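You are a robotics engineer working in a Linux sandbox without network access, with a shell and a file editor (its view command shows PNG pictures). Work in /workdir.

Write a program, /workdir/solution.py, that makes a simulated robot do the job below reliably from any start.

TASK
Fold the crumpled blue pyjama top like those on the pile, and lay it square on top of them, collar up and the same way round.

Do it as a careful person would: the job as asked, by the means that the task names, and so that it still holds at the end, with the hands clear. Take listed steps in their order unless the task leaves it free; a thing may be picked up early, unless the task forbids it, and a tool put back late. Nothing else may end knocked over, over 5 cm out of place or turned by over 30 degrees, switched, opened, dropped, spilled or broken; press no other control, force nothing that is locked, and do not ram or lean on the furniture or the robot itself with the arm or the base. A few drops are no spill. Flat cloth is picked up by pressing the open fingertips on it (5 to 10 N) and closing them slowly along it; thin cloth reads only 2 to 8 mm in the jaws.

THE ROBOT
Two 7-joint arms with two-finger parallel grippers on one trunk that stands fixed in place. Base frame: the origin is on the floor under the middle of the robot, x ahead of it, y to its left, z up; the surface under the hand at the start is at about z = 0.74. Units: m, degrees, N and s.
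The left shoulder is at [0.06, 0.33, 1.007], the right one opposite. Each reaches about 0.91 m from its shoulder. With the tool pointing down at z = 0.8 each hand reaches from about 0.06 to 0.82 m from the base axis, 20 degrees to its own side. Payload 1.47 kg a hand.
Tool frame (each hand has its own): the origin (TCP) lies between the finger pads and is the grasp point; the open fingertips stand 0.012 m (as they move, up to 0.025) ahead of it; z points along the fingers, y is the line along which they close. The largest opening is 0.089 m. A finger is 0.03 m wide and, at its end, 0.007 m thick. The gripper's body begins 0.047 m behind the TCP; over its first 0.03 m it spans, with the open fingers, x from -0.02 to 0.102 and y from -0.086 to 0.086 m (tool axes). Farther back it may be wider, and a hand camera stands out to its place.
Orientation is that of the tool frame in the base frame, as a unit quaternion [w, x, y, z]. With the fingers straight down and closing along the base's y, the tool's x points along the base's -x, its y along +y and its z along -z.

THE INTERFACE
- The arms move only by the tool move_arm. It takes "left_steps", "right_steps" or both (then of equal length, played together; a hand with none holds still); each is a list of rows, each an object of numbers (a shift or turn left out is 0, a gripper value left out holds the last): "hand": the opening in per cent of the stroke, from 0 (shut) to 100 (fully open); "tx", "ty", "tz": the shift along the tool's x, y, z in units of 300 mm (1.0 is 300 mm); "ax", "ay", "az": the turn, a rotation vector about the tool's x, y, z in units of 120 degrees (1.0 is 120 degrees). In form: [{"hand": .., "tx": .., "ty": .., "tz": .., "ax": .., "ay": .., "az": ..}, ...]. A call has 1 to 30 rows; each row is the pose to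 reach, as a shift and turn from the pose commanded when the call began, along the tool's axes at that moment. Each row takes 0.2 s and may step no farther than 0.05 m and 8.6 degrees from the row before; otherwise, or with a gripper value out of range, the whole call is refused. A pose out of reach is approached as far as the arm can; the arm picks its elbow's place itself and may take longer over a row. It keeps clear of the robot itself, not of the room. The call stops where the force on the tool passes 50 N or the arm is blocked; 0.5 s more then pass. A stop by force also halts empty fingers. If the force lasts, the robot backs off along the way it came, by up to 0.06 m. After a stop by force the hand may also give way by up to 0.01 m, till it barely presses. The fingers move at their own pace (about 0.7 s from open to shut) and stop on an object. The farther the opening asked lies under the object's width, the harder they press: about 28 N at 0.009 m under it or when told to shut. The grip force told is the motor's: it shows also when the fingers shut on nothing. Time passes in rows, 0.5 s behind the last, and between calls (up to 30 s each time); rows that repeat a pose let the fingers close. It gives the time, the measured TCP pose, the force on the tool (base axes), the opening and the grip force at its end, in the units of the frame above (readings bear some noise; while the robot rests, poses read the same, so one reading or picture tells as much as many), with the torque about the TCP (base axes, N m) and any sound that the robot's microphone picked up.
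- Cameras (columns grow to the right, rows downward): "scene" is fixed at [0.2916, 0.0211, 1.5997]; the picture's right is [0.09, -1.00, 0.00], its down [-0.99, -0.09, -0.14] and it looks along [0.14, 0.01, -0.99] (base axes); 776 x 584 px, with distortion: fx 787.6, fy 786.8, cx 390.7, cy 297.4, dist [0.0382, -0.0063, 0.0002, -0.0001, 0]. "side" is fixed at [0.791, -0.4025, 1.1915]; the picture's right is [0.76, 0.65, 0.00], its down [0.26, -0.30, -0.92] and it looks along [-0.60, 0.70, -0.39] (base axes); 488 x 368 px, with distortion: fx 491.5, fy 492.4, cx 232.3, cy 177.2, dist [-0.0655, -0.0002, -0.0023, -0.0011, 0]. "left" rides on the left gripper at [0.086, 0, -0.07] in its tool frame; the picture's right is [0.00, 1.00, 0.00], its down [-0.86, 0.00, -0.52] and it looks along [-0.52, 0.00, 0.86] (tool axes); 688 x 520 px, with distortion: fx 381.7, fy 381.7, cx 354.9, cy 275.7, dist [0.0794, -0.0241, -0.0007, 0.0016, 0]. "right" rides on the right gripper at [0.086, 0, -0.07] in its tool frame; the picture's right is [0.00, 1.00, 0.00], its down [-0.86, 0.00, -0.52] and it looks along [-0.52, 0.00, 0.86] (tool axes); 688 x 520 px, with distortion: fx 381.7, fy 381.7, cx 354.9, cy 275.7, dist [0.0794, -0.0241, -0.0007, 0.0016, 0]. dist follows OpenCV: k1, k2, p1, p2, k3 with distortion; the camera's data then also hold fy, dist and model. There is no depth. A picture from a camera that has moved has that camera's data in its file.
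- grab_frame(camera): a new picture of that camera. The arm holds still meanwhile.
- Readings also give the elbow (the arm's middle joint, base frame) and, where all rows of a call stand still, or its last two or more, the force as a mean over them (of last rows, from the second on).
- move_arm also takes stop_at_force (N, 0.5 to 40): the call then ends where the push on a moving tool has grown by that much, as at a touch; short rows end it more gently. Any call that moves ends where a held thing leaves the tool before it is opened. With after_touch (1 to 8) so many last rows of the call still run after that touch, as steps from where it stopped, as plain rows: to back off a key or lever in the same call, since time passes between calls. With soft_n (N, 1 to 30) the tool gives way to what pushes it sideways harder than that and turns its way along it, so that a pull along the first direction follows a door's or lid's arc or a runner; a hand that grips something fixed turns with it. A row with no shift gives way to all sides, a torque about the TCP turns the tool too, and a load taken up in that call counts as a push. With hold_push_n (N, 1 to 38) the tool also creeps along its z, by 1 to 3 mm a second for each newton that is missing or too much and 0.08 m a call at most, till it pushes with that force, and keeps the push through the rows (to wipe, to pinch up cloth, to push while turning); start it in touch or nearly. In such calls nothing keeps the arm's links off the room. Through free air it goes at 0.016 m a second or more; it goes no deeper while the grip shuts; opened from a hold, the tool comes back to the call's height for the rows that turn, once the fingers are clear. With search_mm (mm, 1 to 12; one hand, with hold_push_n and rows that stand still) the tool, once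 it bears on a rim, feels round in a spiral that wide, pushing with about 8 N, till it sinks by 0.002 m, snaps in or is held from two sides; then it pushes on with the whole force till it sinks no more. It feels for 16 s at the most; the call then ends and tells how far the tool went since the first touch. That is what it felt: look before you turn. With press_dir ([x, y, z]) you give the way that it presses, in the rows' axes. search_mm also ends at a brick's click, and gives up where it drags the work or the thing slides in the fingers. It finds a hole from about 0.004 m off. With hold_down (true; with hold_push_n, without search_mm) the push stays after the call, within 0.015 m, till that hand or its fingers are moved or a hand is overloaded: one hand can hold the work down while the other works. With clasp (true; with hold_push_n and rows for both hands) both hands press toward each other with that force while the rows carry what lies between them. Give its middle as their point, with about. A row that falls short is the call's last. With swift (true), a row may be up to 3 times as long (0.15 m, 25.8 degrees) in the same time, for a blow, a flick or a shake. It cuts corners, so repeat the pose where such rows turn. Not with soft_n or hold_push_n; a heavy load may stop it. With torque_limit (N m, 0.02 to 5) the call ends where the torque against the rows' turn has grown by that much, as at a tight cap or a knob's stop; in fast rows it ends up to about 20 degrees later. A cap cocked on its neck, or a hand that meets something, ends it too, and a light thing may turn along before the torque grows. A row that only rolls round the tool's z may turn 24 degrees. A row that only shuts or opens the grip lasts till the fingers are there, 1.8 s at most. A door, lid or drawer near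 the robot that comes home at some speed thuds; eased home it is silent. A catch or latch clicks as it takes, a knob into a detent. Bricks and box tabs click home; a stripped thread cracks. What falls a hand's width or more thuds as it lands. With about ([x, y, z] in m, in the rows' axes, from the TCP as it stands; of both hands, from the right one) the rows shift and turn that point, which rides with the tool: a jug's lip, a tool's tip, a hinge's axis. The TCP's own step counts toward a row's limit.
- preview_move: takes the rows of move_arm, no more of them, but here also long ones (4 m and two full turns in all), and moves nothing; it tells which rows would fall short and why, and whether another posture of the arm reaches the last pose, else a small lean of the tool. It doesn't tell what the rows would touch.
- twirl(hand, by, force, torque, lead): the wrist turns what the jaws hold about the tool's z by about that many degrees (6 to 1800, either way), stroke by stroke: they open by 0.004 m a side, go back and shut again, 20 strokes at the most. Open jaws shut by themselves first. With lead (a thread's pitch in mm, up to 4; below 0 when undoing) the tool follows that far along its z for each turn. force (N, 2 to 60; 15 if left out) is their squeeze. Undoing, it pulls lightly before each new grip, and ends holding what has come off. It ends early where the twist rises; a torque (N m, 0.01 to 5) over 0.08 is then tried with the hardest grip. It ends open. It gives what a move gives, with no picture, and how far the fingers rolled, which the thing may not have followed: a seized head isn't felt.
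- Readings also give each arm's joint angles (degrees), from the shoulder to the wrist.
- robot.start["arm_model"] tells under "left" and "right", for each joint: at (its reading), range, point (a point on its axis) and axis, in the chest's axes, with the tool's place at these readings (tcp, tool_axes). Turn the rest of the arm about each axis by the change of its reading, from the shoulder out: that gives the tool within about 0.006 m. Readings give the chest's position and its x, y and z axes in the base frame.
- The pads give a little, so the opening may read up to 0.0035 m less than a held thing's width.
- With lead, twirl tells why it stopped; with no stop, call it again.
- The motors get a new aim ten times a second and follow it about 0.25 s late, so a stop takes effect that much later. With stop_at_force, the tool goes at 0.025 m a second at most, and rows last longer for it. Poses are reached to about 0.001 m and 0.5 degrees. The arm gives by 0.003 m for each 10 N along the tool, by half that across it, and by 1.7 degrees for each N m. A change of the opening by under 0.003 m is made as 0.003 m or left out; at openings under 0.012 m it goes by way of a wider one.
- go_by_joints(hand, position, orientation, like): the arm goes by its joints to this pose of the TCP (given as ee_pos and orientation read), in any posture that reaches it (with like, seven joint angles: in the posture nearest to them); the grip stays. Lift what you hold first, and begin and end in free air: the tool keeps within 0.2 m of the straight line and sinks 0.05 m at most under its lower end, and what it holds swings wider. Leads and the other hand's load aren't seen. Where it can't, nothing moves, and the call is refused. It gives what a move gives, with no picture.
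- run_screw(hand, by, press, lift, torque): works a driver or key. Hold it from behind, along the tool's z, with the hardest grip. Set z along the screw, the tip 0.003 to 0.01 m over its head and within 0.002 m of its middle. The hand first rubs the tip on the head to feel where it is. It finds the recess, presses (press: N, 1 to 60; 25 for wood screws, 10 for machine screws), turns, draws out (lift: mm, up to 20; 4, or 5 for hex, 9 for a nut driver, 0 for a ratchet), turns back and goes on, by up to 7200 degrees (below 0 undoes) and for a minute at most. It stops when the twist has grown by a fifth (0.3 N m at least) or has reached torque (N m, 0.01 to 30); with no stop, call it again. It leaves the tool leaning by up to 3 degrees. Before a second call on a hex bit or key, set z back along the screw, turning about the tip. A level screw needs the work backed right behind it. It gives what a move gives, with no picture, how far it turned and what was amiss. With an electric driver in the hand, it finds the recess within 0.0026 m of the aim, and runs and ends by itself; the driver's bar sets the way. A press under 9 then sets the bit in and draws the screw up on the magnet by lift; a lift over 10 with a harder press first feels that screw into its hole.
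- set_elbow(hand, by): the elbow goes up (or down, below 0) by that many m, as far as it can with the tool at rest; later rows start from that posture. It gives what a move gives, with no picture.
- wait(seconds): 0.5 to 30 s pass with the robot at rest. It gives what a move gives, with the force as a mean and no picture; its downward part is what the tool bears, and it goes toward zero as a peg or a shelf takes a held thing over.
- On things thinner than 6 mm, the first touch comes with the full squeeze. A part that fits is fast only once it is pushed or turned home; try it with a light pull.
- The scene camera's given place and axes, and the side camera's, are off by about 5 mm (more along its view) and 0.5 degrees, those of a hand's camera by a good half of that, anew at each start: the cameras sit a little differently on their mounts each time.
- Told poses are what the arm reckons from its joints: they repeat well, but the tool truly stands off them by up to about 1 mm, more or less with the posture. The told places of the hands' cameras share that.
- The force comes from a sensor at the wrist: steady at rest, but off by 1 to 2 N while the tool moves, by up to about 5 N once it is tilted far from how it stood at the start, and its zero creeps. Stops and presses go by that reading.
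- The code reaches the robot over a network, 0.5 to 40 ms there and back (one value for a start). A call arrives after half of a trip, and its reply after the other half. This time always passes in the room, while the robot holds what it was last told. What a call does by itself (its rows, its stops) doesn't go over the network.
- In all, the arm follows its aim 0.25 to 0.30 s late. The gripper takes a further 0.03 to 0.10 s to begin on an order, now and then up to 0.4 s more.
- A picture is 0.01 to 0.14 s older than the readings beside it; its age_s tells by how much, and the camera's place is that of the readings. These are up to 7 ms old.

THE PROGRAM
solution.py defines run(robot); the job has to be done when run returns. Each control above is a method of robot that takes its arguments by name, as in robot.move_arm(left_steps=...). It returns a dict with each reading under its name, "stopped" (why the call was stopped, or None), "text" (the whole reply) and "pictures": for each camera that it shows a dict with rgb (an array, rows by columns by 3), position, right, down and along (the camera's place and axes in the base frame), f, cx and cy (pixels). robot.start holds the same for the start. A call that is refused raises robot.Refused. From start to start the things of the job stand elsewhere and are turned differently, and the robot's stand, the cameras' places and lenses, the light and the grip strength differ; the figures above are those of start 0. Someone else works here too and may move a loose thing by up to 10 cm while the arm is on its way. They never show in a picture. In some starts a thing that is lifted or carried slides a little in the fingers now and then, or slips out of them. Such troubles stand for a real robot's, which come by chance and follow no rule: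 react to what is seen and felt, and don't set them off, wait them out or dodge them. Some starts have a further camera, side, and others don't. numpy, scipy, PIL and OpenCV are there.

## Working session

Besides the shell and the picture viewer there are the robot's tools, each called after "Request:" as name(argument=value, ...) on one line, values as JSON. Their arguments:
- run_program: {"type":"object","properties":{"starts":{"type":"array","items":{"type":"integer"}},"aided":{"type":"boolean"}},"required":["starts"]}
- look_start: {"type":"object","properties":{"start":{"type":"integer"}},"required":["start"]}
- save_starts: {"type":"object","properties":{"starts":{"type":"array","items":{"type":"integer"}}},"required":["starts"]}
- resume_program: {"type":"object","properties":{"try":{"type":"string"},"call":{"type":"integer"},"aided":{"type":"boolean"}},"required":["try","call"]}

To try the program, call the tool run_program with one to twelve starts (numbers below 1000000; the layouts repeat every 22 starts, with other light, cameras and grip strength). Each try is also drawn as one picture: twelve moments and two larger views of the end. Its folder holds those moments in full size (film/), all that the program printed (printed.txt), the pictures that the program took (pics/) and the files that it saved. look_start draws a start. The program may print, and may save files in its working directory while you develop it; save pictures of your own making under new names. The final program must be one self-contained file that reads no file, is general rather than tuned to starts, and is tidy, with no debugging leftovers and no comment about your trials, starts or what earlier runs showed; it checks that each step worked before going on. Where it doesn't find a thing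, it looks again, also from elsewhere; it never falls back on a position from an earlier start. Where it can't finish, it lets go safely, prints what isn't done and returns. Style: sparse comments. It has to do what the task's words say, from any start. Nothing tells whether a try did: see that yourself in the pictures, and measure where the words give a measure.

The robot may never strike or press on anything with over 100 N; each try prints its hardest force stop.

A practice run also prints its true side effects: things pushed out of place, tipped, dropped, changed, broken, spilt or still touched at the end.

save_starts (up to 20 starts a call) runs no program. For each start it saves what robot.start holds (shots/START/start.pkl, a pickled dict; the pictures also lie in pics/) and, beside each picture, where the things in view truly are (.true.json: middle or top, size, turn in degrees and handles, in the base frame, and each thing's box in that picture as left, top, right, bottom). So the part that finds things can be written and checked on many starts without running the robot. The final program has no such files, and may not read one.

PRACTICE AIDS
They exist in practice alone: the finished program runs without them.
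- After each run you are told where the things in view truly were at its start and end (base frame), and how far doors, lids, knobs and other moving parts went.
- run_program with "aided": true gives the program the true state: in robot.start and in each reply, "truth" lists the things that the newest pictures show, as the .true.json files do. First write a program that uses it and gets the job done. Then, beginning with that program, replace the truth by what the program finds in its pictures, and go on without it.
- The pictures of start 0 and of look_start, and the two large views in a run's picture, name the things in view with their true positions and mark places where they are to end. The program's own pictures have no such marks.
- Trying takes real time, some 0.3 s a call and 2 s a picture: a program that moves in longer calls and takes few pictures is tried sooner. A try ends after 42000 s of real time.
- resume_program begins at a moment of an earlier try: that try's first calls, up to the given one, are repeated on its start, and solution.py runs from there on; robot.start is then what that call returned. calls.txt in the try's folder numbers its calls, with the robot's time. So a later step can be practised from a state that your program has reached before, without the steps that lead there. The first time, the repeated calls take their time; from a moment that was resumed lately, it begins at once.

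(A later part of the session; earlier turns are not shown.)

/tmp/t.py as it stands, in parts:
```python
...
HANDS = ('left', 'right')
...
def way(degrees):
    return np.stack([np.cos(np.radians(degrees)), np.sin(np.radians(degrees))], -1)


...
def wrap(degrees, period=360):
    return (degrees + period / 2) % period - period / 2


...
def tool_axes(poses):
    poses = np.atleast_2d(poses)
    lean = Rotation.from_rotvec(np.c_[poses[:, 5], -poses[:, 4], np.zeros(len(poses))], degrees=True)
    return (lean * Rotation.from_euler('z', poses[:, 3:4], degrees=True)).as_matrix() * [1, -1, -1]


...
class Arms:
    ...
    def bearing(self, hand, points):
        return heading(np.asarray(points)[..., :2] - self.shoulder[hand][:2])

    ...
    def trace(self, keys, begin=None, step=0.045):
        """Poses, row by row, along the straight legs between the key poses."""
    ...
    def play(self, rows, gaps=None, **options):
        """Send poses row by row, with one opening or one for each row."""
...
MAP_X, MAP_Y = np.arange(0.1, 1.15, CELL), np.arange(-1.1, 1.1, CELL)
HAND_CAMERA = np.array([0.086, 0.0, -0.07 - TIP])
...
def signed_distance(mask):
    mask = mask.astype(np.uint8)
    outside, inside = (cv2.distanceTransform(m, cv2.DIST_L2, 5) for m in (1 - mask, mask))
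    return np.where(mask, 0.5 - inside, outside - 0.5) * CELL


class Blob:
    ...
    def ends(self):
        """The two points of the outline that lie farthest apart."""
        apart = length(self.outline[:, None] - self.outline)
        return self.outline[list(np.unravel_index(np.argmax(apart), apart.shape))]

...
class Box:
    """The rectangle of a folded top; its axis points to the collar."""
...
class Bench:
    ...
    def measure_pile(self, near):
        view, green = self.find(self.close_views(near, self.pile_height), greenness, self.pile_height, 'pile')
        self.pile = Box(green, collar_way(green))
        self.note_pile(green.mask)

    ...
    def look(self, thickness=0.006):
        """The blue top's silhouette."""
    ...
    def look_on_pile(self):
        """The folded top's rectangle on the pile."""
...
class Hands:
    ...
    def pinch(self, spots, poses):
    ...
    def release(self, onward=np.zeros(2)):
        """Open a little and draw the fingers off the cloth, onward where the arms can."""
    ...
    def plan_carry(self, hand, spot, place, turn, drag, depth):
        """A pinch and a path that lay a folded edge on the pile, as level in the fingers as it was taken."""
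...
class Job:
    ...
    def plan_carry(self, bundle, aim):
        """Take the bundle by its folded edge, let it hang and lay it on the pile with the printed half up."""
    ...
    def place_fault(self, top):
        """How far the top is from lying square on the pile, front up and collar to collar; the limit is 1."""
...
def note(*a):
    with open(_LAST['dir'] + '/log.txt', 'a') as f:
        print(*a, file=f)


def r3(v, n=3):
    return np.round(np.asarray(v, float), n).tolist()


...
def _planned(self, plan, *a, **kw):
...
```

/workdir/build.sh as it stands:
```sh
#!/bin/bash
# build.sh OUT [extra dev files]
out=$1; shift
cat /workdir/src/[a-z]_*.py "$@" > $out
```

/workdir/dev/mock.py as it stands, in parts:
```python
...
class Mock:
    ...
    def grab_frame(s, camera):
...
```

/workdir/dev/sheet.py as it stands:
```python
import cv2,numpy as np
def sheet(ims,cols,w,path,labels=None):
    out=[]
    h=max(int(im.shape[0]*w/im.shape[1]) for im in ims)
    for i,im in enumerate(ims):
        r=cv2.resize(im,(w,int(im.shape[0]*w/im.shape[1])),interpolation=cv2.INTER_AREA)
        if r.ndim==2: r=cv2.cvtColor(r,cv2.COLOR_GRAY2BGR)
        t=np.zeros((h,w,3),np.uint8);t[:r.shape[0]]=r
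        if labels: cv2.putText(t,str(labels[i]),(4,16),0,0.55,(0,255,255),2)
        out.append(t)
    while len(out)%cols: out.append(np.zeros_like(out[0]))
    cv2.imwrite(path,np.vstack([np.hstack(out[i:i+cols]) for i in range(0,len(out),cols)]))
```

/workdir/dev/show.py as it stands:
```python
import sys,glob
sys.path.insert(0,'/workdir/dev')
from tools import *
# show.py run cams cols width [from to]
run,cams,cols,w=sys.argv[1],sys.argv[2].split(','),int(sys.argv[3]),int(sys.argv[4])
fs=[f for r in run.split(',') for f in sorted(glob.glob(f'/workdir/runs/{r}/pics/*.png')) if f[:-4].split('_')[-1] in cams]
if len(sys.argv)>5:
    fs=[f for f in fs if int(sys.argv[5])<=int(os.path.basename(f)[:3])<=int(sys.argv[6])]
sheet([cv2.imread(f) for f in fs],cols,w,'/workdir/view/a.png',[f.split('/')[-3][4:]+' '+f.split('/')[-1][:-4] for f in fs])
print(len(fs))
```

View /workdir/view/a.png

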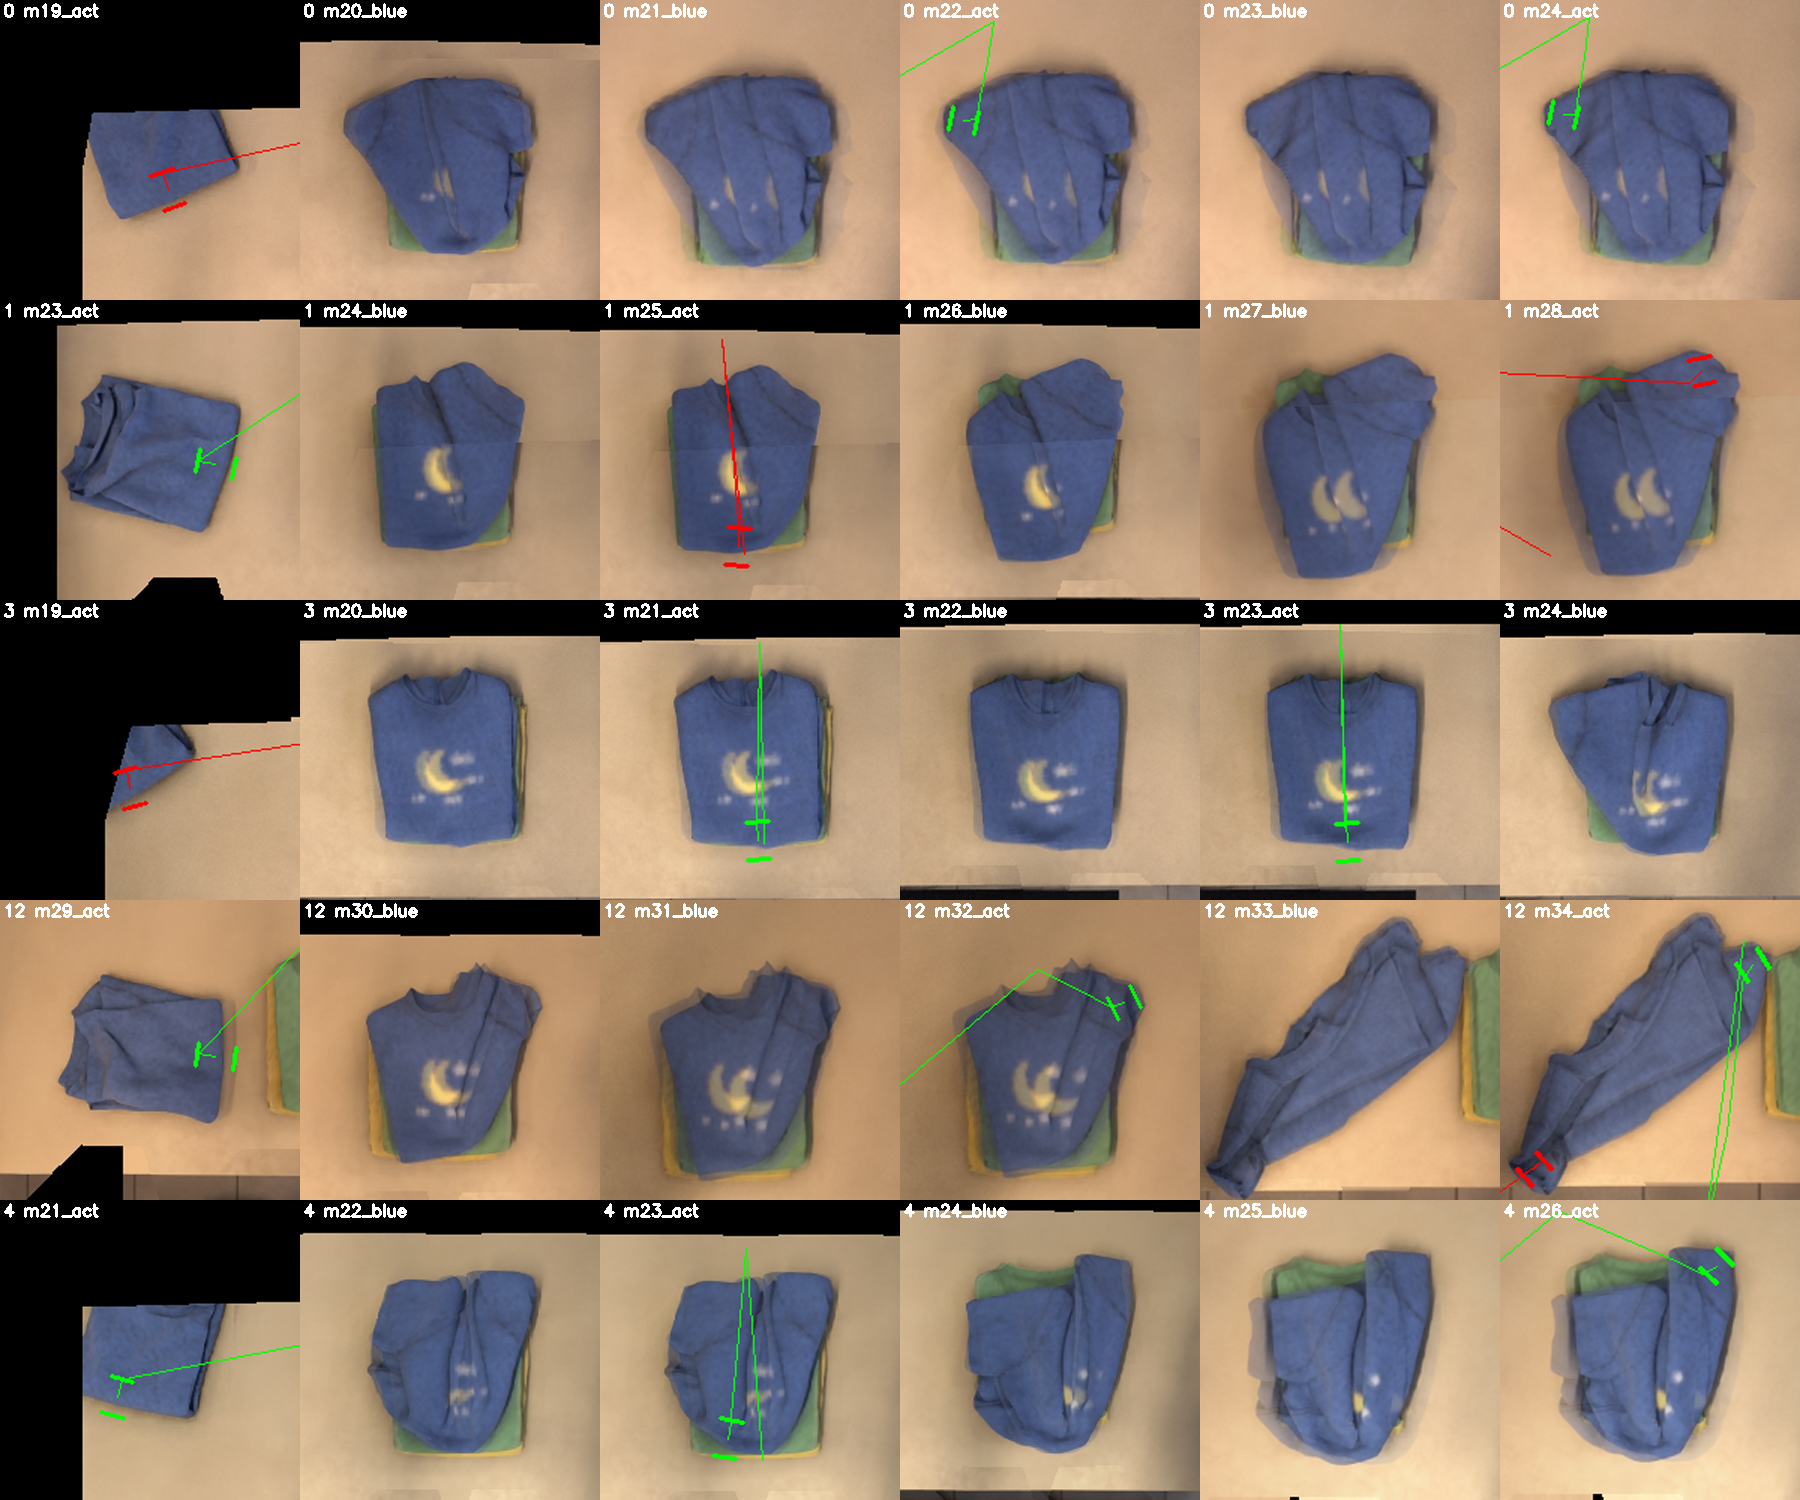

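```bash
cd /workdir; python - <<'E'
import cv2,glob,numpy as np,re,os
ims=[]
for k in (0,1,3,12,4):
    d=f'runs/011_start{k}'
    tags=re.findall(r'PICS (.*) \d+',open(d+'/log.txt').read())
    for cam in ('scene','side'):
        fs=sorted(glob.glob(d+f'/pics/*_{cam}.png'))[1:]
        if not fs: continue
        i=tags.index('bundle')
        row=[]
        for f,t in list(zip(fs,tags))[i:i+5]:
            im=cv2.imread(f)
            if cam=='scene':
                im=cv2.resize(im,(388,292),interpolation=cv2.INTER_AREA)
            else: im=cv2.resize(im,(388,292))
            cv2.putText(im,f'{k} {t} '+os.path.basename(f)[:3],(3,16),0,0.55,(255,255,255),2)
            row.append(im)
        while len(row)<5: row.append(row[0]*0)
        if cam=='side': ims.append(np.hstack(row))
cv2.imwrite('view/a.png',np.vstack(ims))
E
for k in 0 3; do awk '/BUNDLE at call/{f=1} f{print; n++} n>34{exit}' runs/011_start$k/log.txt | cut -c1-170 | grep -v truth; done
```

```text
BUNDLE at call 121
PICS bundle 123
   #124 204.4s r2790 move5 L [0.46, 0.35, 1.185] F[0.1, -0.1, 0.0] g88.8 q[46, -14, -40, 92, -9, 99, 5] 
   #125 206.5s r2798 move4 R [0.375, -0.205, 1.104] F[-0.1, -0.3, -0.3] g88.8 q[11, -44, 10, 137, 0, 66, 20] 
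   #127 208.1s r2805 move5 R [0.375, -0.425, 1.104] F[0.1, -0.1, -0.4] g88.8 q[4, -45, -16, 136, -8, 70, -7] 
FOUND pile pics 2 z 0.780 area 0.0355 centre [0.446, -0.316] long [0.25]
BOX centre [0.448, -0.315] axis 1.1 w 0.175 l 0.210 fill 0.96 spill 0.003
   shape fault 0.49
ACT cost 0.8  L(0.513,0.030 110 23,8) -> L(0.357,-0.317 -89 30,1) on -179 keys 4 r2806
   #129 210.5s r2814 move3 R [0.46, -0.35, 1.184] F[0.1, -0.1, 0.0] g88.8 q[9, -10, -10, 92, -2, 98, 0] 
   #130 214.2s r2831 move15 L [0.504, 0.026, 0.885] F[0.2, 0.2, -1.3] g49.7 q[46, 12, -6, 121, -31, 38, 173] 
   #131 215.2s r2836 move2 L [0.504, 0.026, 0.835] F[0.5, 0.2, -1.2] g49.7 q[55, 17, -17, 122, -30, 30, 174] 
   #132 216.4s r2857 move3 L [0.503, 0.026, 0.775] F[0.4, 0.5, -1.2] g49.9 q[63, 27, -25, 123, -27, 21, 175] 
   #133 217.1s r2882 move1 L [0.503, 0.026, 0.774] F[0.1, 0.6, 1.9] g49.9 q[64, 27, -27, 123, -25, 20, 174] 
   #134 217.9s r2909 move1 L [0.503, 0.026, 0.773] F[-2.2, 0.4, 4.2] g50.4 q[64, 28, -26, 123, -24, 20, 174] 
   #135 219.4s r2979 move5 L [0.525, 0.034, 0.767] F[-1.0, -0.3, 1.9] g7.1 q[67, 32, -31, 121, -15, 18, 164] 
   #136 226.0s r3205 move30 L [0.586, -0.268, 1.015] F[0.0, -0.1, -2.0] g3.7 q[67, 43, -21, 69, -30, 30, 10] 
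   #137 227.1s r3247 move3 L [0.594, -0.306, 1.017] F[-0.2, -0.5, -1.9] g3.7 q[62, 53, -14, 50, -29, 39, -14] 
   #138 229.2s r3322 move8 L [0.345, -0.315, 0.829] F[1.1, 0.2, -1.0] g3.7 q[79, 51, -9, 70, -27, 54, 0] 
PICS before release 140
   #141 231.4s r3374 move6 L [0.285, -0.317, 0.928] F[0.8, 0.5, -1.7] g22.8 q[84, 42, -7, 68, -27, 66, 0] 
   #142 236.2s r3391 move17 L [0.459, 0.351, 1.183] F[0.2, -0.1, -0.1] g22.8 q[57, -18, -46, 92, -13, 99, 10] 
   #143 238.3s r3397 move4 R [0.377, -0.204, 1.116] F[-0.4, 0.0, -0.3] g88.8 q[14, -43, 8, 135, -1, 67, 22] 
   #145 240.6s r3406 move5 R [0.375, -0.426, 1.117] F[-0.3, -0.2, -0.3] g88.8 q[8, -46, -18, 133, -10, 72, -5] 
FOUND blue top pics 2 z 0.792 area 0.0421 centre [0.47, -0.309] long [0.259]
BOX centre [0.464, -0.314] axis 15.8 w 0.205 l 0.232 fill 0.89 spill 0.021
PICS placed 148
   shape fault 1.77
   place fault 4.06 off [0.016, 0.001] 14.7 out [0.015, 0.049] in [0.041, 0.023] motif [-0.005, 0.016]
   shape fault 1.77
SET DOWN <run_path>.Trouble: the top does not lie neatly on the pile
   #149 243.5s r3420 go_b0 R [0.459, -0.35, 1.185] F[0.1, 0.2, -0.2] g88.8 q[-2, -11, 0, 92, 0, 98, -2] 
   #150 246.8s r3431 move10 L [0.378, -0.068, 1.247] F[0.2, 0.1, -1.1] g88.3 q[66, 3, -6, 72, -18, 92, 57] R [0.379, -0.449, 1.242] F[-0.2, -0.2, -0.3] g88.8 q[-6, -36, -
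FOUND blue top pics 2 z 0.746 area 0.0434 centre [0.474, -0.312] long [0.267]
BUNDLE at call 127
PICS bundle 129
   #130 206.3s r2753 move4 L [0.459, 0.351, 1.185] F[-0.5, -0.2, 0.0] g88.8 q[28, -12, -26, 92, -5, 98, 1] 
   #131 207.9s r2759 move5 R [0.366, -0.251, 1.109] F[0.3, 0.0, 0.6] g88.8 q[38, -44, -13, 132, -16, 78, 29] 
   #133 210.2s r2769 move5 R [0.367, -0.47, 1.11] F[0.5, -0.2, 0.6] g88.8 q[31, -54, -35, 129, -29, 82, 4] 
FOUND pile pics 2 z 0.781 area 0.0364 centre [0.403, -0.362] long [0.252]
BOX centre [0.405, -0.361] axis 1.9 w 0.175 l 0.217 fill 0.96 spill 0.004
   shape fault 1.1
ACT cost 2.6  L(0.478,0.064 105 17,25) -> L(0.319,-0.364 -110 30,-12) on -178 keys 4 r2771
   #135 212.7s r2780 move4 R [0.459, -0.352, 1.186] F[0.2, -0.3, 0.3] g88.8 q[46, -15, -39, 92, -9, 99, 6] 
   #136 216.4s r2794 move15 L [0.47, 0.054, 0.885] F[1.0, -1.0, 0.6] g50.0 q[39, 15, 6, 114, -35, 63, 171] 
   #137 218.1s r2802 move2 L [0.471, 0.054, 0.838] F[0.5, -0.5, 0.5] g50.0 q[44, 19, 1, 116, -37, 56, 175] 
   #138 219.3s r2822 move3 L [0.471, 0.053, 0.777] F[0.1, -0.4, 3.8] g50.0 q[57, 27, -13, 117, -33, 47, 175] 
   #139 220.0s r2846 move1 L [0.47, 0.052, 0.776] F[-1.2, 0.6, 6.4] g50.4 q[57, 27, -13, 117, -33, 46, 175] 
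   #140 221.6s r2919 move5 L [0.494, 0.058, 0.771] F[-0.7, -1.5, 5.2] g5.7 q[55, 30, -14, 114, -32, 46, 173] 
   #141 228.6s r3183 move30 L [0.531, -0.249, 1.005] F[-0.3, -1.3, -0.7] g4.0 q[80, 33, -34, 91, -26, 17, 21] 
   #142 230.7s r3262 move7 L [0.547, -0.348, 1.008] F[0.2, -1.0, -0.4] g4.0 q[66, 53, -15, 51, -27, 36, -30] 
   #143 232.7s r3332 move7 L [0.308, -0.358, 0.83] F[0.4, -0.4, 0.0] g4.0 q[83, 49, -11, 76, -28, 39, -12] 
PICS before release 145
   #146 234.3s r3384 move6 L [0.288, -0.359, 0.839] F[-0.4, -0.6, -0.1] g23.1 q[85, 47, -11, 76, -28, 40, -11] 
       ['left hand out of reach, approached as far as the arm can: row 4 (row 4: the arm would meet the other arm; short by 0.027 m and 0.0 degrees)']
   #147 238.4s r3405 move18 L [0.458, 0.35, 1.186] F[-0.4, -0.1, -0.3] g23.1 q[55, -18, -45, 92, -13, 100, 9] 
   #148 240.7s r3412 move4 R [0.368, -0.25, 1.122] F[0.3, -0.4, 0.4] g88.8 q[43, -43, -15, 129, -18, 80, 32] 
   #150 243.0s r3421 move5 R [0.367, -0.47, 1.121] F[0.6, 0.1, 0.2] g88.8 q[36, -56, -36, 127, -32, 85, 7] 
FOUND blue top pics 2 z 0.793 area 0.0403 centre [0.413, -0.353] long [0.264]
BOX centre [0.416, -0.353] axis 3.3 w 0.185 l 0.229 fill 0.95 spill 0.006
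PICS placed 153
   shape fault 0.49
   place fault 1.4 off [0.011, 0.008] 1.4 out [0.012, 0.017] in [0.013, 0.01] motif [-0.002, 0.012]
   shape fault 0.49
ACT cost 6.2  R(0.307,-0.359 -87 0,0) -> R(0.302,-0.367 -89 -5,-0) on -179 keys 4 r3430
   #154 247.8s r3442 move1 L [0.46, 0.35, 1.185] F[-0.3, -0.4, 0.0] g23.1 q[56, -17, -46, 91, -12, 100, 8] 
   #155 251.5s r3454 move12 R [0.308, -0.36, 0.924] F[0.7, 0.2, 0.2] g50.0 q[14, -45, -19, 159, -14, 66, 93] 
   #156 252.5s r3458 move2 R [0.308, -0.359, 0.873] F[0.5, 0.2, 0.4] g50.0 q[13, -39, -21, 165, -16, 55, 93] 
```

View /workdir/view/a.png

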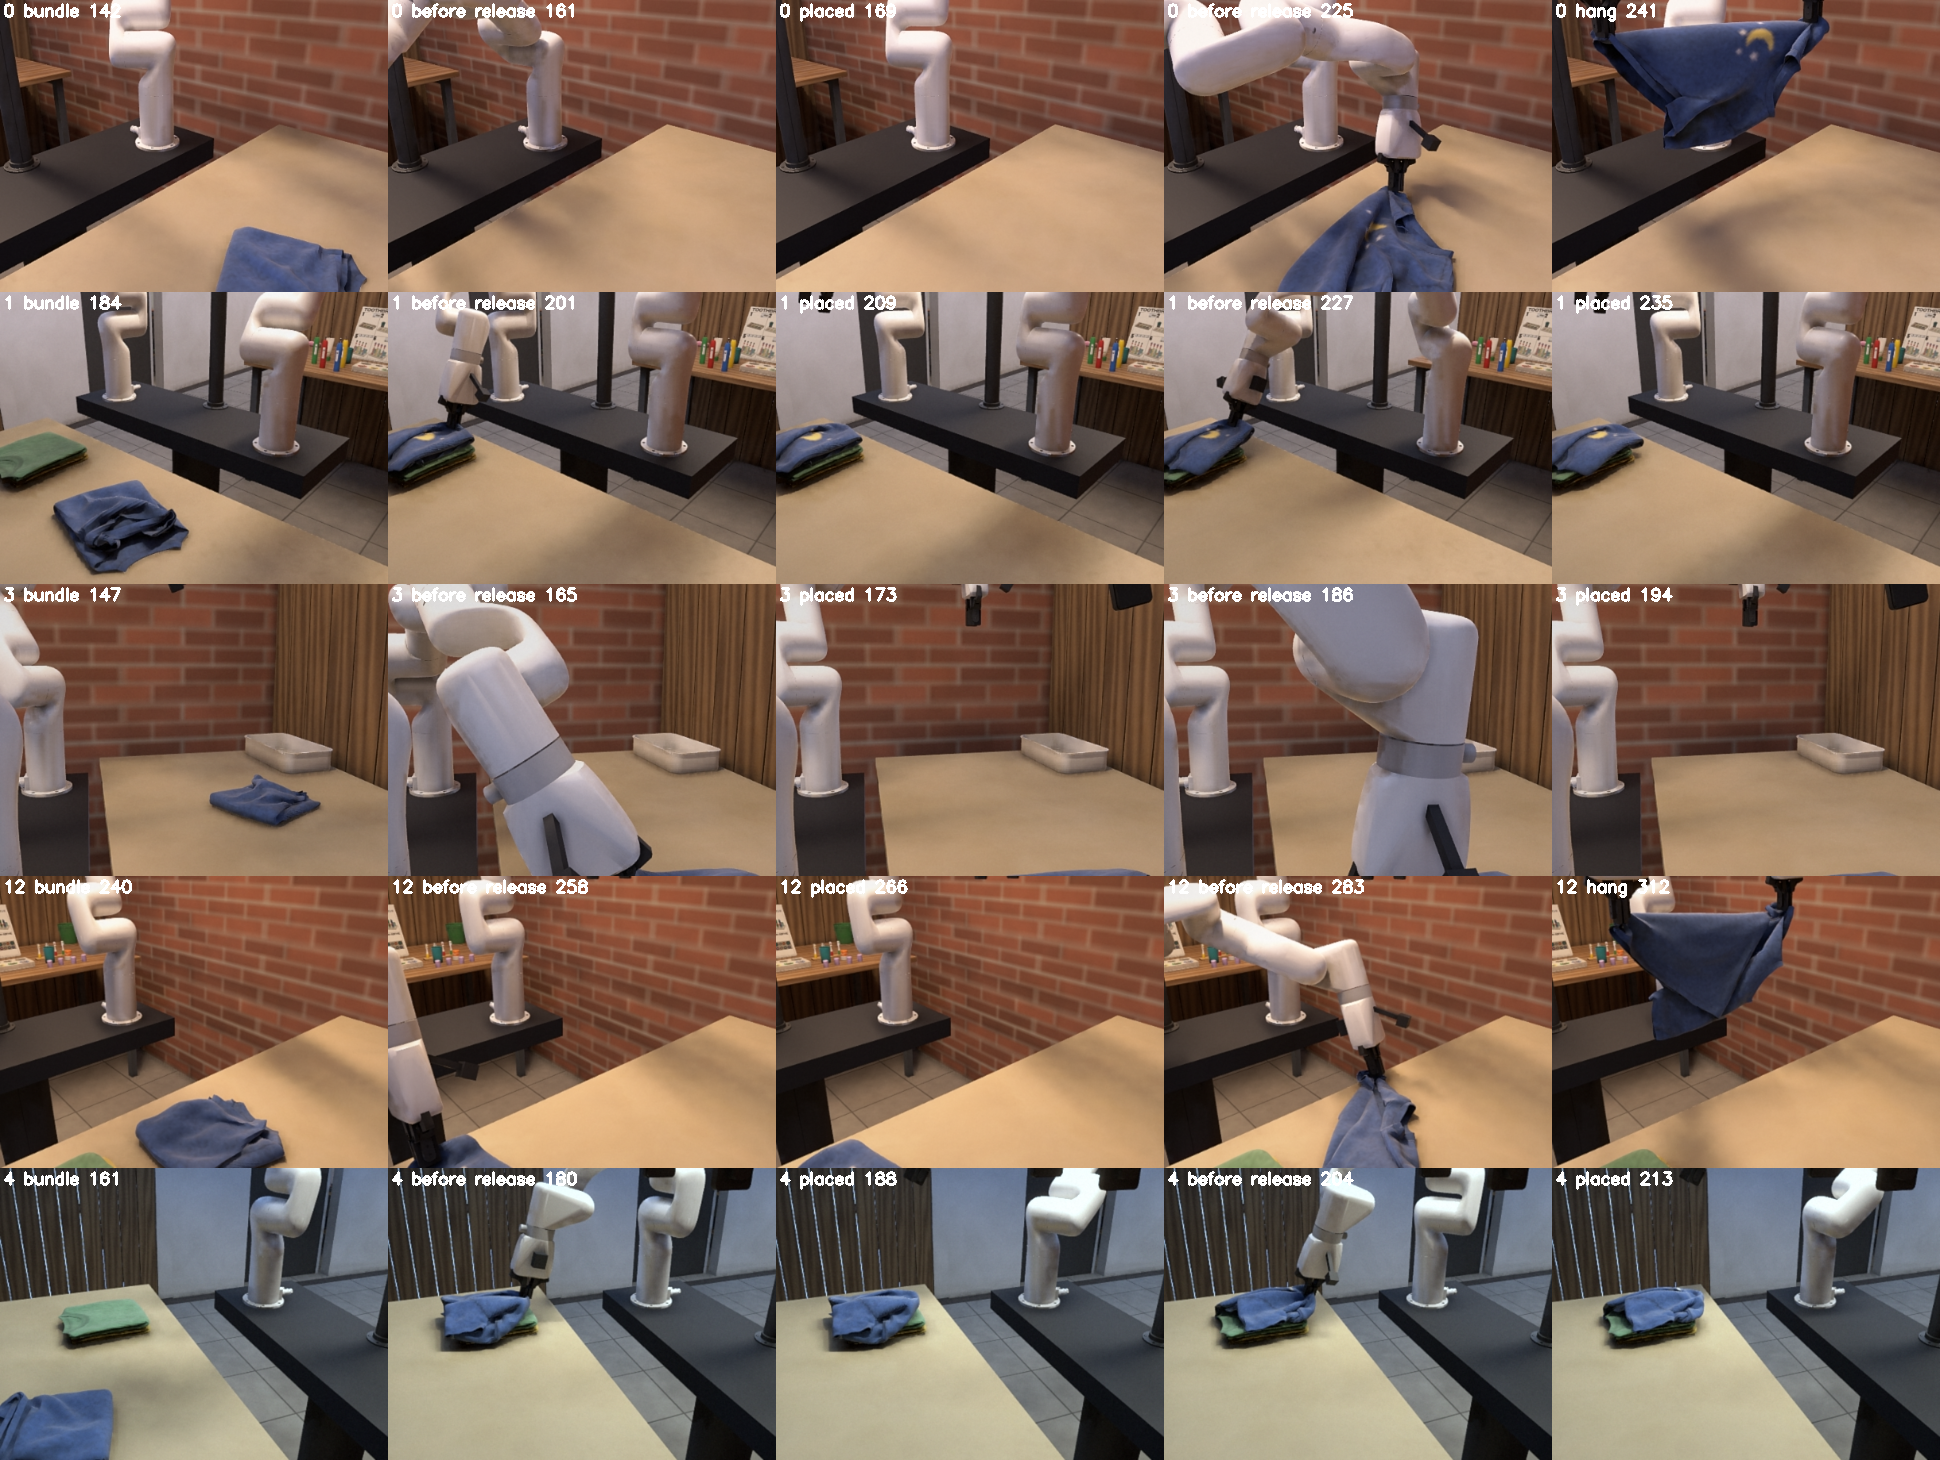

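```bash
cd /workdir; sed -n 118,126p runs/011_start0/calls.txt; cat dev/x1.py | head -80; echo ------; cat dev/x2.py | head -80; cat dev/tools.py
```

```text
118 198.3 s move_arm
119 202.3 s move_arm
120 202.3 s grab_frame
121 202.3 s grab_frame
122 202.7 s grab_frame
123 202.8 s grab_frame
124 204.4 s move_arm
125 206.5 s move_arm
126 206.5 s grab_frame
IDS = {0: [0.4225, 0.1883, 1.0206, 0.4502, -0.109, 1.0499], 1: [0.3961, 0.504, 1.0573, 0.4598, 0.0497, 1.0126], 2: [0.4297, 0.1716, 1.0031, 0.4346, -0.1586, 1.0547], 3: [0.3535, 0.1693, 1.0951, 0.417, -0.2003, 1.0191], 4: [0.4016, 0.2297, 1.0579, 0.4288, -0.1746, 1.0075], 5: [0.4942, 0.3484, 1.0389, 0.5076, -0.0801, 1.0699], 6: [0.4297, 0.1718, 1.0664, 0.437, -0.1528, 1.0504], 7: [0.4995, 0.3356, 1.038, 0.3798, -0.0951, 1.0774], 8: [0.3621, 0.149, 1.1041, 0.3706, -0.1266, 1.0788], 9: [0.4625, 0.0142, 1.03, 0.4624, -0.4758, 1.0638], 10: [0.438, 0.1501, 1.0392, 0.3685, -0.1324, 1.094], 11: [0.4429, 0.4631, 1.021, 0.4627, -0.0112, 1.0071], 12: [0.4277, 0.3156, 1.0277, 0.4626, -0.0128, 0.9974], 13: [0.3691, 0.131, 1.103, 0.427, -0.1787, 1.0052], 14: [0.3783, 0.389, 1.103, 0.4602, -0.0511, 1.0142], 15: [0.4508, 0.1059, 1.0497, 0.4154, -0.2039, 1.0259], 16: [0.4418, 0.1381, 0.9988, 0.4192, -0.1964, 1.0529], 17: [0.4517, 0.2055, 1.0487, 0.4349, -0.1598, 1.0611], 18: [0.4552, 0.2459, 1.0891, 0.4293, -0.1734, 1.0213], 19: [0.4985, 0.3385, 1.0231, 0.3862, -0.0641, 1.0611], 20: [0.4627, -0.0057, 1.0746, 0.4799, -0.4234, 1.0826], 21: [0.5158, -0.0253, 0.9968, 0.3598, -0.4128, 1.0915]}


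def start_id(s):
    v = np.array(list(s['left_ee_pos']) + list(s['right_ee_pos']))
    return min(IDS, key=lambda i: np.linalg.norm(v - IDS[i]))


def _front_up(self, fit):
    c = np.array(truth_blue()['own_corners'])[:, :2]
    front = float(dot(across(c), np.roll(c, -1, 0)).sum()) > 0
    neck = fit.place([0, 0.17])
    hand = self.bench.nearest_hand(neck)
    self.bench.alone(hand)
    for height, aside in ((0.26, 0.0),):
        self.bench.shoot({hand: self.bench.viewpoint(hand, neck, aside, height)})
    note('FACE front', front, 'call', self.arms.robot.calls, 'neck', r3(neck), 'turn', r3(fit.turn))
    return front


Job.front_up = _front_up


def extra_pictures(robot):
    for cam in ('scene', 'side'):
        if cam in robot.start['pictures'] and type(robot.r).__name__ != 'Mock':
            robot.grab_frame(camera=cam)


def _lay(self, plan, floor=None, thickness=0.006, stretch=False):
    if _time.time() - _T0 > 4300:
        raise GiveUp('time')
    _planned(self, plan, stretch=stretch)
    arms = self.arms
    self.pinch(plan.spots, plan.poses, floor or self.bench.height, thickness)
    arms.move(plan.keys)
    self.check_hold()
    ends = self.stretch(plan.ends) if stretch else plan.ends
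    extra_pictures(arms.robot)
    arms.move({h: [end] for h, end in ends.items()})
    self.check_hold()
    self.bench.middle = plan.centre
    self.release()


Hands.lay = _lay


def experiment(robot):
    global FLAT_ERROR, CREASED_ERROR
    k = start_id(robot.start)
    hold, half, carry = {8: ('hem', 'hem', 'one'), 13: ('side', 'collar', 'one'), 17: ('hem', 'hem', 'two'),
                         21: ('hem', 'collar', 'along'), 0: ('side', 'collar', 'two'), 16: ('hem', 'hem', 'deep')}.get(k, ('hem', 'hem', 'one'))
    if hold == 'side':
        for names in FLAT_HOLDS:
            FLAT_HOLDS[names] = 0 if names[0][1] == names[1][1] else 6
    FLAT_ERROR, CREASED_ERROR = 0.8, 0.95
    job = Job(robot)
    bench = job.bench
    try:
        bench.survey()
        blob, fit = job.spread()
        note('FLAT at call', robot.calls)
        extra_pictures(robot)
        width = bench.pile.width
        side = 1 if way(fit.turn)[0] < 0 else -1
        normal = side * way(fit.turn)
        blob = job.fold_side(blob, fit, side, fit.centre + normal * width / 2, normal)
        extra_pictures(robot)
        fit = Fit(blob, [[*fit.centre, fit.turn, 90 - side * 90, width / 2]])
        crease, normal = blob.edge(fit.centre, normal, 0.3)
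        note('CREASE', r3((crease - fit.centre) @ normal), r3(heading(normal)))
        blob = job.fold_side(blob, fit, -side, crease - normal * width, -normal)
        extra_pictures(robot)
        strip = Box(blob, way(fit.turn + 90))
        note('STRIP at call', robot.calls)
        if half == 'hem':
            bundle = job.fold_in_half(strip)
        else:
            crease = strip.place(strip.length / 2 - bench.pile.length - 0.003)
------


CAP = 5600


def _timed(self, *a, **kw):
    if _time.time() - _T0 > CAP:
        raise GiveUp('time')


spy_on(Hands, 'pinch', before=_timed)
spy_on(Hands, 'release', before=lambda self, *a: extra_pictures(self.arms.robot, 'before release'))
spy_on(Hands, 'stretch', after=lambda self, out, ends: extra_pictures(self.arms.robot, 'hang'))


def _lay_one(self, plan):
    arms = self.arms
    self.pinch(plan.spots, plan.poses)
    arms.move({h: k[:2] for h, k in plan.keys.items()})
    extra_pictures(arms.robot, 'lifted')
    arms.move({h: k[2:] for h, k in plan.keys.items()})
    extra_pictures(arms.robot, 'top')
    self.check_hold()
    arms.move({h: [end] for h, end in plan.ends.items()}, step=0.03)
    self.check_hold()
    self.bench.middle = plan.centre
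    self.release(plan.onward)


def experiment(robot):
    global FIRST_STEP, FOLD_ROLL, LAY_ROLL, HALF_HANDS, HEM_SCOOP, SCOOP
    k = start_id(robot.start)
    scoop, plumb = dict(opening=0.05, roll=24), dict(opening=0.045, roll=0)
    FIRST_STEP, FOLD_ROLL, LAY_ROLL, HALF_HANDS, HEM_SCOOP, SCOOP = {
        13: ('ends', 40, 30, 2, {}, scoop),
        8: ('strip', 40, 30, 1, {}, plumb),
        0: ('ends', 0, 0, 2, dict(opening=0.044, roll=24), plumb),
        17: ('strip', 25, 20, 2, {}, scoop),
        11: ('ends', 40, 30, 2, {}, plumb),
        21: ('strip', 40, 30, 2, dict(opening=0.044), scoop)}.get(k, ('ends', 40, 30, 2, {}, scoop))
    job = Job(robot)
    bench = job.bench
    ready = Spreader.ready
    Spreader.ready = lambda self, fit, misses: ready(self, fit, misses + (3 if _time.time() - _T0 > 2600 else 0))
    try:
        bench.survey()
        fit = job.spreader.spread()
        note('FLAT at call', robot.calls)
        extra_pictures(robot, 'flat')
        try:
            strip = job.fold_sides(fit)
        except Trouble as e:
            note('TROUBLE', e)
            job.hands.set_down()
            strip = Box(bench.look(0.008), way(fit.turn + 90))
        note('STRIP at call', robot.calls)
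        extra_pictures(robot, 'strip')
        width = bench.pile.width
        bench.pile.width = strip.width
        try:
            bundle = job.fold_in_half(strip)
        except Trouble as e:
            note('TROUBLE', e)
            job.hands.set_down()
            bundle = Box(bench.look(0.014), strip.axis)
        note('BUNDLE at call', robot.calls)
        extra_pictures(robot, 'bundle')
        bench.measure_pile(bench.pile.centre)
        job.hands.lay = lambda plan: (_planned(job.hands, plan), _lay_one(job.hands, plan))
        global CAP
        CAP += 700
        job.carry(bundle, True)
        box = job.placed()
        note('PLACED at call', robot.calls, r3(bench.pile.own(box.centre)), r3(heading(box.axis) - heading(bench.pile.axis), 1))
        extra_pictures(robot, 'placed')
        CAP -= 1200
        job.carry(box, False)
        box = job.placed()
        note('PLACED AGAIN at call', robot.calls, r3(bench.pile.own(box.centre)), r3(heading(box.axis) - heading(bench.pile.axis), 1))
        extra_pictures(robot, 'placed')
import cv2,json,numpy as np,pickle,glob,os
from sheet import sheet
def load(png):
    d=json.load(open(png[:-4]+'.json'))
    d={k:(np.array(v) if isinstance(v,list) else v) for k,v in d.items()}
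    d['rgb']=cv2.imread(png)[:,:,::-1].copy()
    return d
def project(pic,P):
    d=np.asarray(P,float)-pic['position']
    z=np.maximum(d@pic['along'],1e-3);x=d@pic['right']/z;y=d@pic['down']/z
    k1,k2,p1,p2,k3=pic.get('dist',np.zeros(5))
    r2=np.minimum(x*x+y*y,2.0);f=1+k1*r2+k2*r2**2+k3*r2**3
    return np.stack([pic['cx']+pic['f']*(x*f+2*p1*x*y+p2*(r2+2*x*x)),pic['cy']+pic.get('fy',pic['f'])*(y*f+p1*(r2+2*y*y)+2*p2*x*y)],-1)
def top(pic,x0,x1,y0,y1,res=0.002,z=0.74,grid=True):
    xs=np.arange(x1,x0,-res);ys=np.arange(y1,y0,-res)
    X,Y=np.meshgrid(xs,ys,indexing='ij')
    uv=project(pic,np.stack([X,Y,np.full_like(X,z)],-1)).astype(np.float32)
    im=cv2.remap(pic['rgb'],uv[...,0],uv[...,1],cv2.INTER_CUBIC)[:,:,::-1].copy()
    if grid:
        for x in np.arange(np.ceil(x0*10)/10,x1,0.1):
            r=int(round((x1-x)/res));cv2.putText(im,f'{x:.1f}',(0,r),0,0.4,(255,255,255),1)
            for y in np.arange(np.ceil(y0*10)/10,y1,0.1):
                cv2.drawMarker(im,(int(round((y1-y)/res)),r),(255,255,255),0,5)
        for y in np.arange(np.ceil(y0*10)/10,y1,0.1):
            cv2.putText(im,f'{y:.1f}',(int((y1-y)/res)-10,12),0,0.4,(255,255,255),1)
    return im
```

```bash
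cd /workdir; cat > dev/rs.py <<'E'


KNOWN = {'011_start0': (0.247, 0.74, 0.7802, (0.448, -0.315), (0.609, 0.064), 19.5),
         '011_start1': (0.355, 0.7395, 0.7807, (0.55, -0.067), (0.574, 0.287), 76.8),
         '011_start3': (0.199, 0.7398, 0.7808, (0.405, -0.361), (0.561, 0.113), 30.1),
         '011_start4': (0.349, 0.7392, 0.78, (0.547, -0.318), (0.706, 0.067), -15.0),
         '011_start12': (0.505, 0.7399, 0.78, (0.706, -0.142), (0.688, 0.134), 83.2)}


def resumed(robot, name):
    job = Job(robot)
    b = job.bench
    b.edge, b.height, b.pile_height, pile, middle, axis = KNOWN[name]
    b.sides = np.array([pile[1] - 0.275, pile[1] + 1.025])
    b.surface = ((MAP_X < b.edge + 0.52)[:, None] & (MAP_Y > b.sides[0]) & (MAP_Y < b.sides[1]))
    b.surface = (MAP_X < b.edge + 0.7)[:, None] & (MAP_Y > b.sides[0]) & (MAP_Y < b.sides[1])
    b.roomy = signed_distance(b.surface)
    b.middle = np.array(middle)
    b.measure_pile(np.array(pile))
    return job, way(axis)


def peek(arms, hand, target, bearing, distance=0.33, tilt=62):
    """Pose from which the hand's camera, standing at that bearing from the target, looks at it."""
    cam = np.r_[target[:2] + way(bearing) * distance * math.sin(math.radians(tilt)), target[2] + distance * math.cos(math.radians(tilt))]
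    yaw = arms.bearing(hand, cam) + wrap(bearing - arms.bearing(hand, cam))
    pose = np.r_[cam, yaw, -way(bearing) * (tilt - 31 + 10)]
    pose[:3] -= tool_axes(pose)[0] @ HAND_CAMERA
    return pose


def snap(robot, tag, *cams):
    for cam in cams:
        try:
            robot.grab_frame(camera=cam)
        except Exception:
            pass
    note('PICS', tag, robot.calls)
E
cat > dev/r1.py <<'E'


def experiment(robot):
    job, axis = resumed(robot, '011_start0')
    arms, bench, hands = job.arms, job.bench, job.hands
    bundle = Box(bench.look(0.014), axis)
    plan = job.plan_carry(bundle, np.zeros(3))
    _planned(hands, plan)
    hand, = plan.poses
    other, = set(HANDS) - {hand}
    hands.pinch(plan.spots, plan.poses)
    snap(robot, 'pinched', hand, 'side', 'scene')
    rows = arms.trace(plan.keys)[hand]
    note('rows', r3(rows, 2))
    for part in (rows[:2], rows[2:4], rows[4:7], rows[7:12], rows[12:20], rows[20:]):
        arms.play({hand: part})
        snap(robot, 'stage', hand, 'side', 'scene')
    rows = arms.trace({hand: [plan.ends[hand]]})[hand]
    for part in (rows[:2], rows[2:4], rows[4:]):
        arms.play({hand: part})
        snap(robot, 'down', hand, 'side', 'scene')
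    hands.release(plan.onward)
    job.place_fault(bench.look_on_pile())
E
./build.sh /tmp/t.py dev/debug.py dev/rs.py dev/r1.py; cp /tmp/t.py solution.py
```

```text
(no output)
```

Request:
resume_program(try="011_start0", call=121, aided=true)

```text
start 0: the program ran to its end; ended at 257 s after 66 calls; force stops 0; side effects: none; picture: runs/012_start0/film.png
truly, at the start (base frame, m): blue pyjama top middle [0.495, 0.055, 0.766], its own corners (two of the hem, then the upper outer ends) [[0.513, 0.049, 0.741], [0.477, 0.105, 0.741], [0.453, 0.141, 0.745], [0.564, -0.016, 0.741]], the middle of its top edge [0.49, 0.17, 0.741], 24% lying open; folded green pyjama top middle [0.451, -0.315, 0.771], turned -89.0 degrees; folded yellow pyjama top middle [0.45, -0.323, 0.75], turned -91.0 degrees
truly, at the end (base frame, m): blue pyjama top middle [0.46, -0.31, 0.795], its own corners (two of the hem, then the upper outer ends) [[0.561, -0.244, 0.786], [0.524, -0.345, 0.788], [0.487, -0.397, 0.793], [0.509, -0.177, 0.741]], the middle of its top edge [0.564, -0.326, 0.783], 30% lying open
```

```bash
cd /workdir; cat runs/012_start0/log.txt | grep -v '^   #' | cut -c1-300; python dev/show.py 012_start0 left 4 480
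```

```text
FOUND pile pics 4 z 0.780 area 0.0347 centre [0.445, -0.317] long [0.246]
BOX centre [0.447, -0.317] axis 1.2 w 0.172 l 0.210 fill 0.96 spill 0.003
FOUND blue top pics 2 z 0.754 area 0.0362 centre [0.609, 0.063] long [0.253]
   truth {'centre': [0.604, 0.065, 0.754], 'corners': [[0.729, 0.004, 0.747], [0.664, 0.187, 0.751], [0.485, 0.104, 0.767], [0.547, -0.049, 0.751]], 'top_z': 0.781, 'own_corners': [[0.706, 0.095, 0.745], [0.682, 0.126, 0.745], [0.579, 0.117, 0.753], [0.609, 0.025, 0.761]], 'lies_open': 0.27, 'neck':
BOX centre [0.612, 0.064] axis 19.2 w 0.180 l 0.211 fill 0.96 spill 0.004
ACT cost 0.8  L(0.518,0.031 109 23,8) -> L(0.359,-0.319 -89 30,1) on -179 keys 4 r2211
PICS pinched 21
rows [[0.54, 0.04, 0.78, 109.3, 26.8, 4.3], [0.54, 0.04, 0.82, 109.2, 29.17, 1.73], [0.54, 0.04, 0.87, 107.72, 31.16, -0.75], [0.54, 0.03, 0.91, 106.23, 34.43, -4.0], [0.54, 0.03, 0.95, 104.75, 37.71, -7.24], [0.54, 0.03, 1.0, 103.26, 41.0, -10.47], [0.54, 0.02, 1.0, 96.04, 41.08, -10.34], [0.55, 0.
PICS stage 25
PICS stage 29
PICS stage 33
PICS stage 37
PICS stage 41
PICS stage 45
PICS down 49
PICS down 53
PICS down 57
FOUND blue top pics 4 z 0.792 area 0.0434 centre [0.464, -0.307] long [0.279]
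   truth {'centre': [0.46, -0.31, 0.795], 'corners': [[0.564, -0.4, 0.787], [0.527, -0.172, 0.754], [0.354, -0.279, 0.802], [0.352, -0.398, 0.797]], 'top_z': 0.826, 'own_corners': [[0.561, -0.244, 0.786], [0.524, -0.345, 0.788], [0.487, -0.397, 0.793], [0.509, -0.177, 0.741]], 'lies_open': 0.3, 'nec
BOX centre [0.458, -0.311] axis 16.3 w 0.205 l 0.242 fill 0.87 spill 0.028
   place fault 5.13 off [0.011, 0.006] 15.1 out [0.017, 0.062] in [0.032, 0.029] motif [-0.015, 0.002]
END 256.8 {'name': 'blue pyjama top', 'centre': [0.46, -0.31, 0.795], 'corners': [[0.564, -0.4, 0.787], [0.527, -0.172, 0.754], [0.354, -0.279, 0.802], [0.352, -0.398, 0.797]], 'top_z': 0.826, 'own_corners': [[0.561, -0.244, 0.786], [0.524, -0.345, 0.788], [0.487, -0.397, 0.793], [0.509, -0.177, 0.7
13
```

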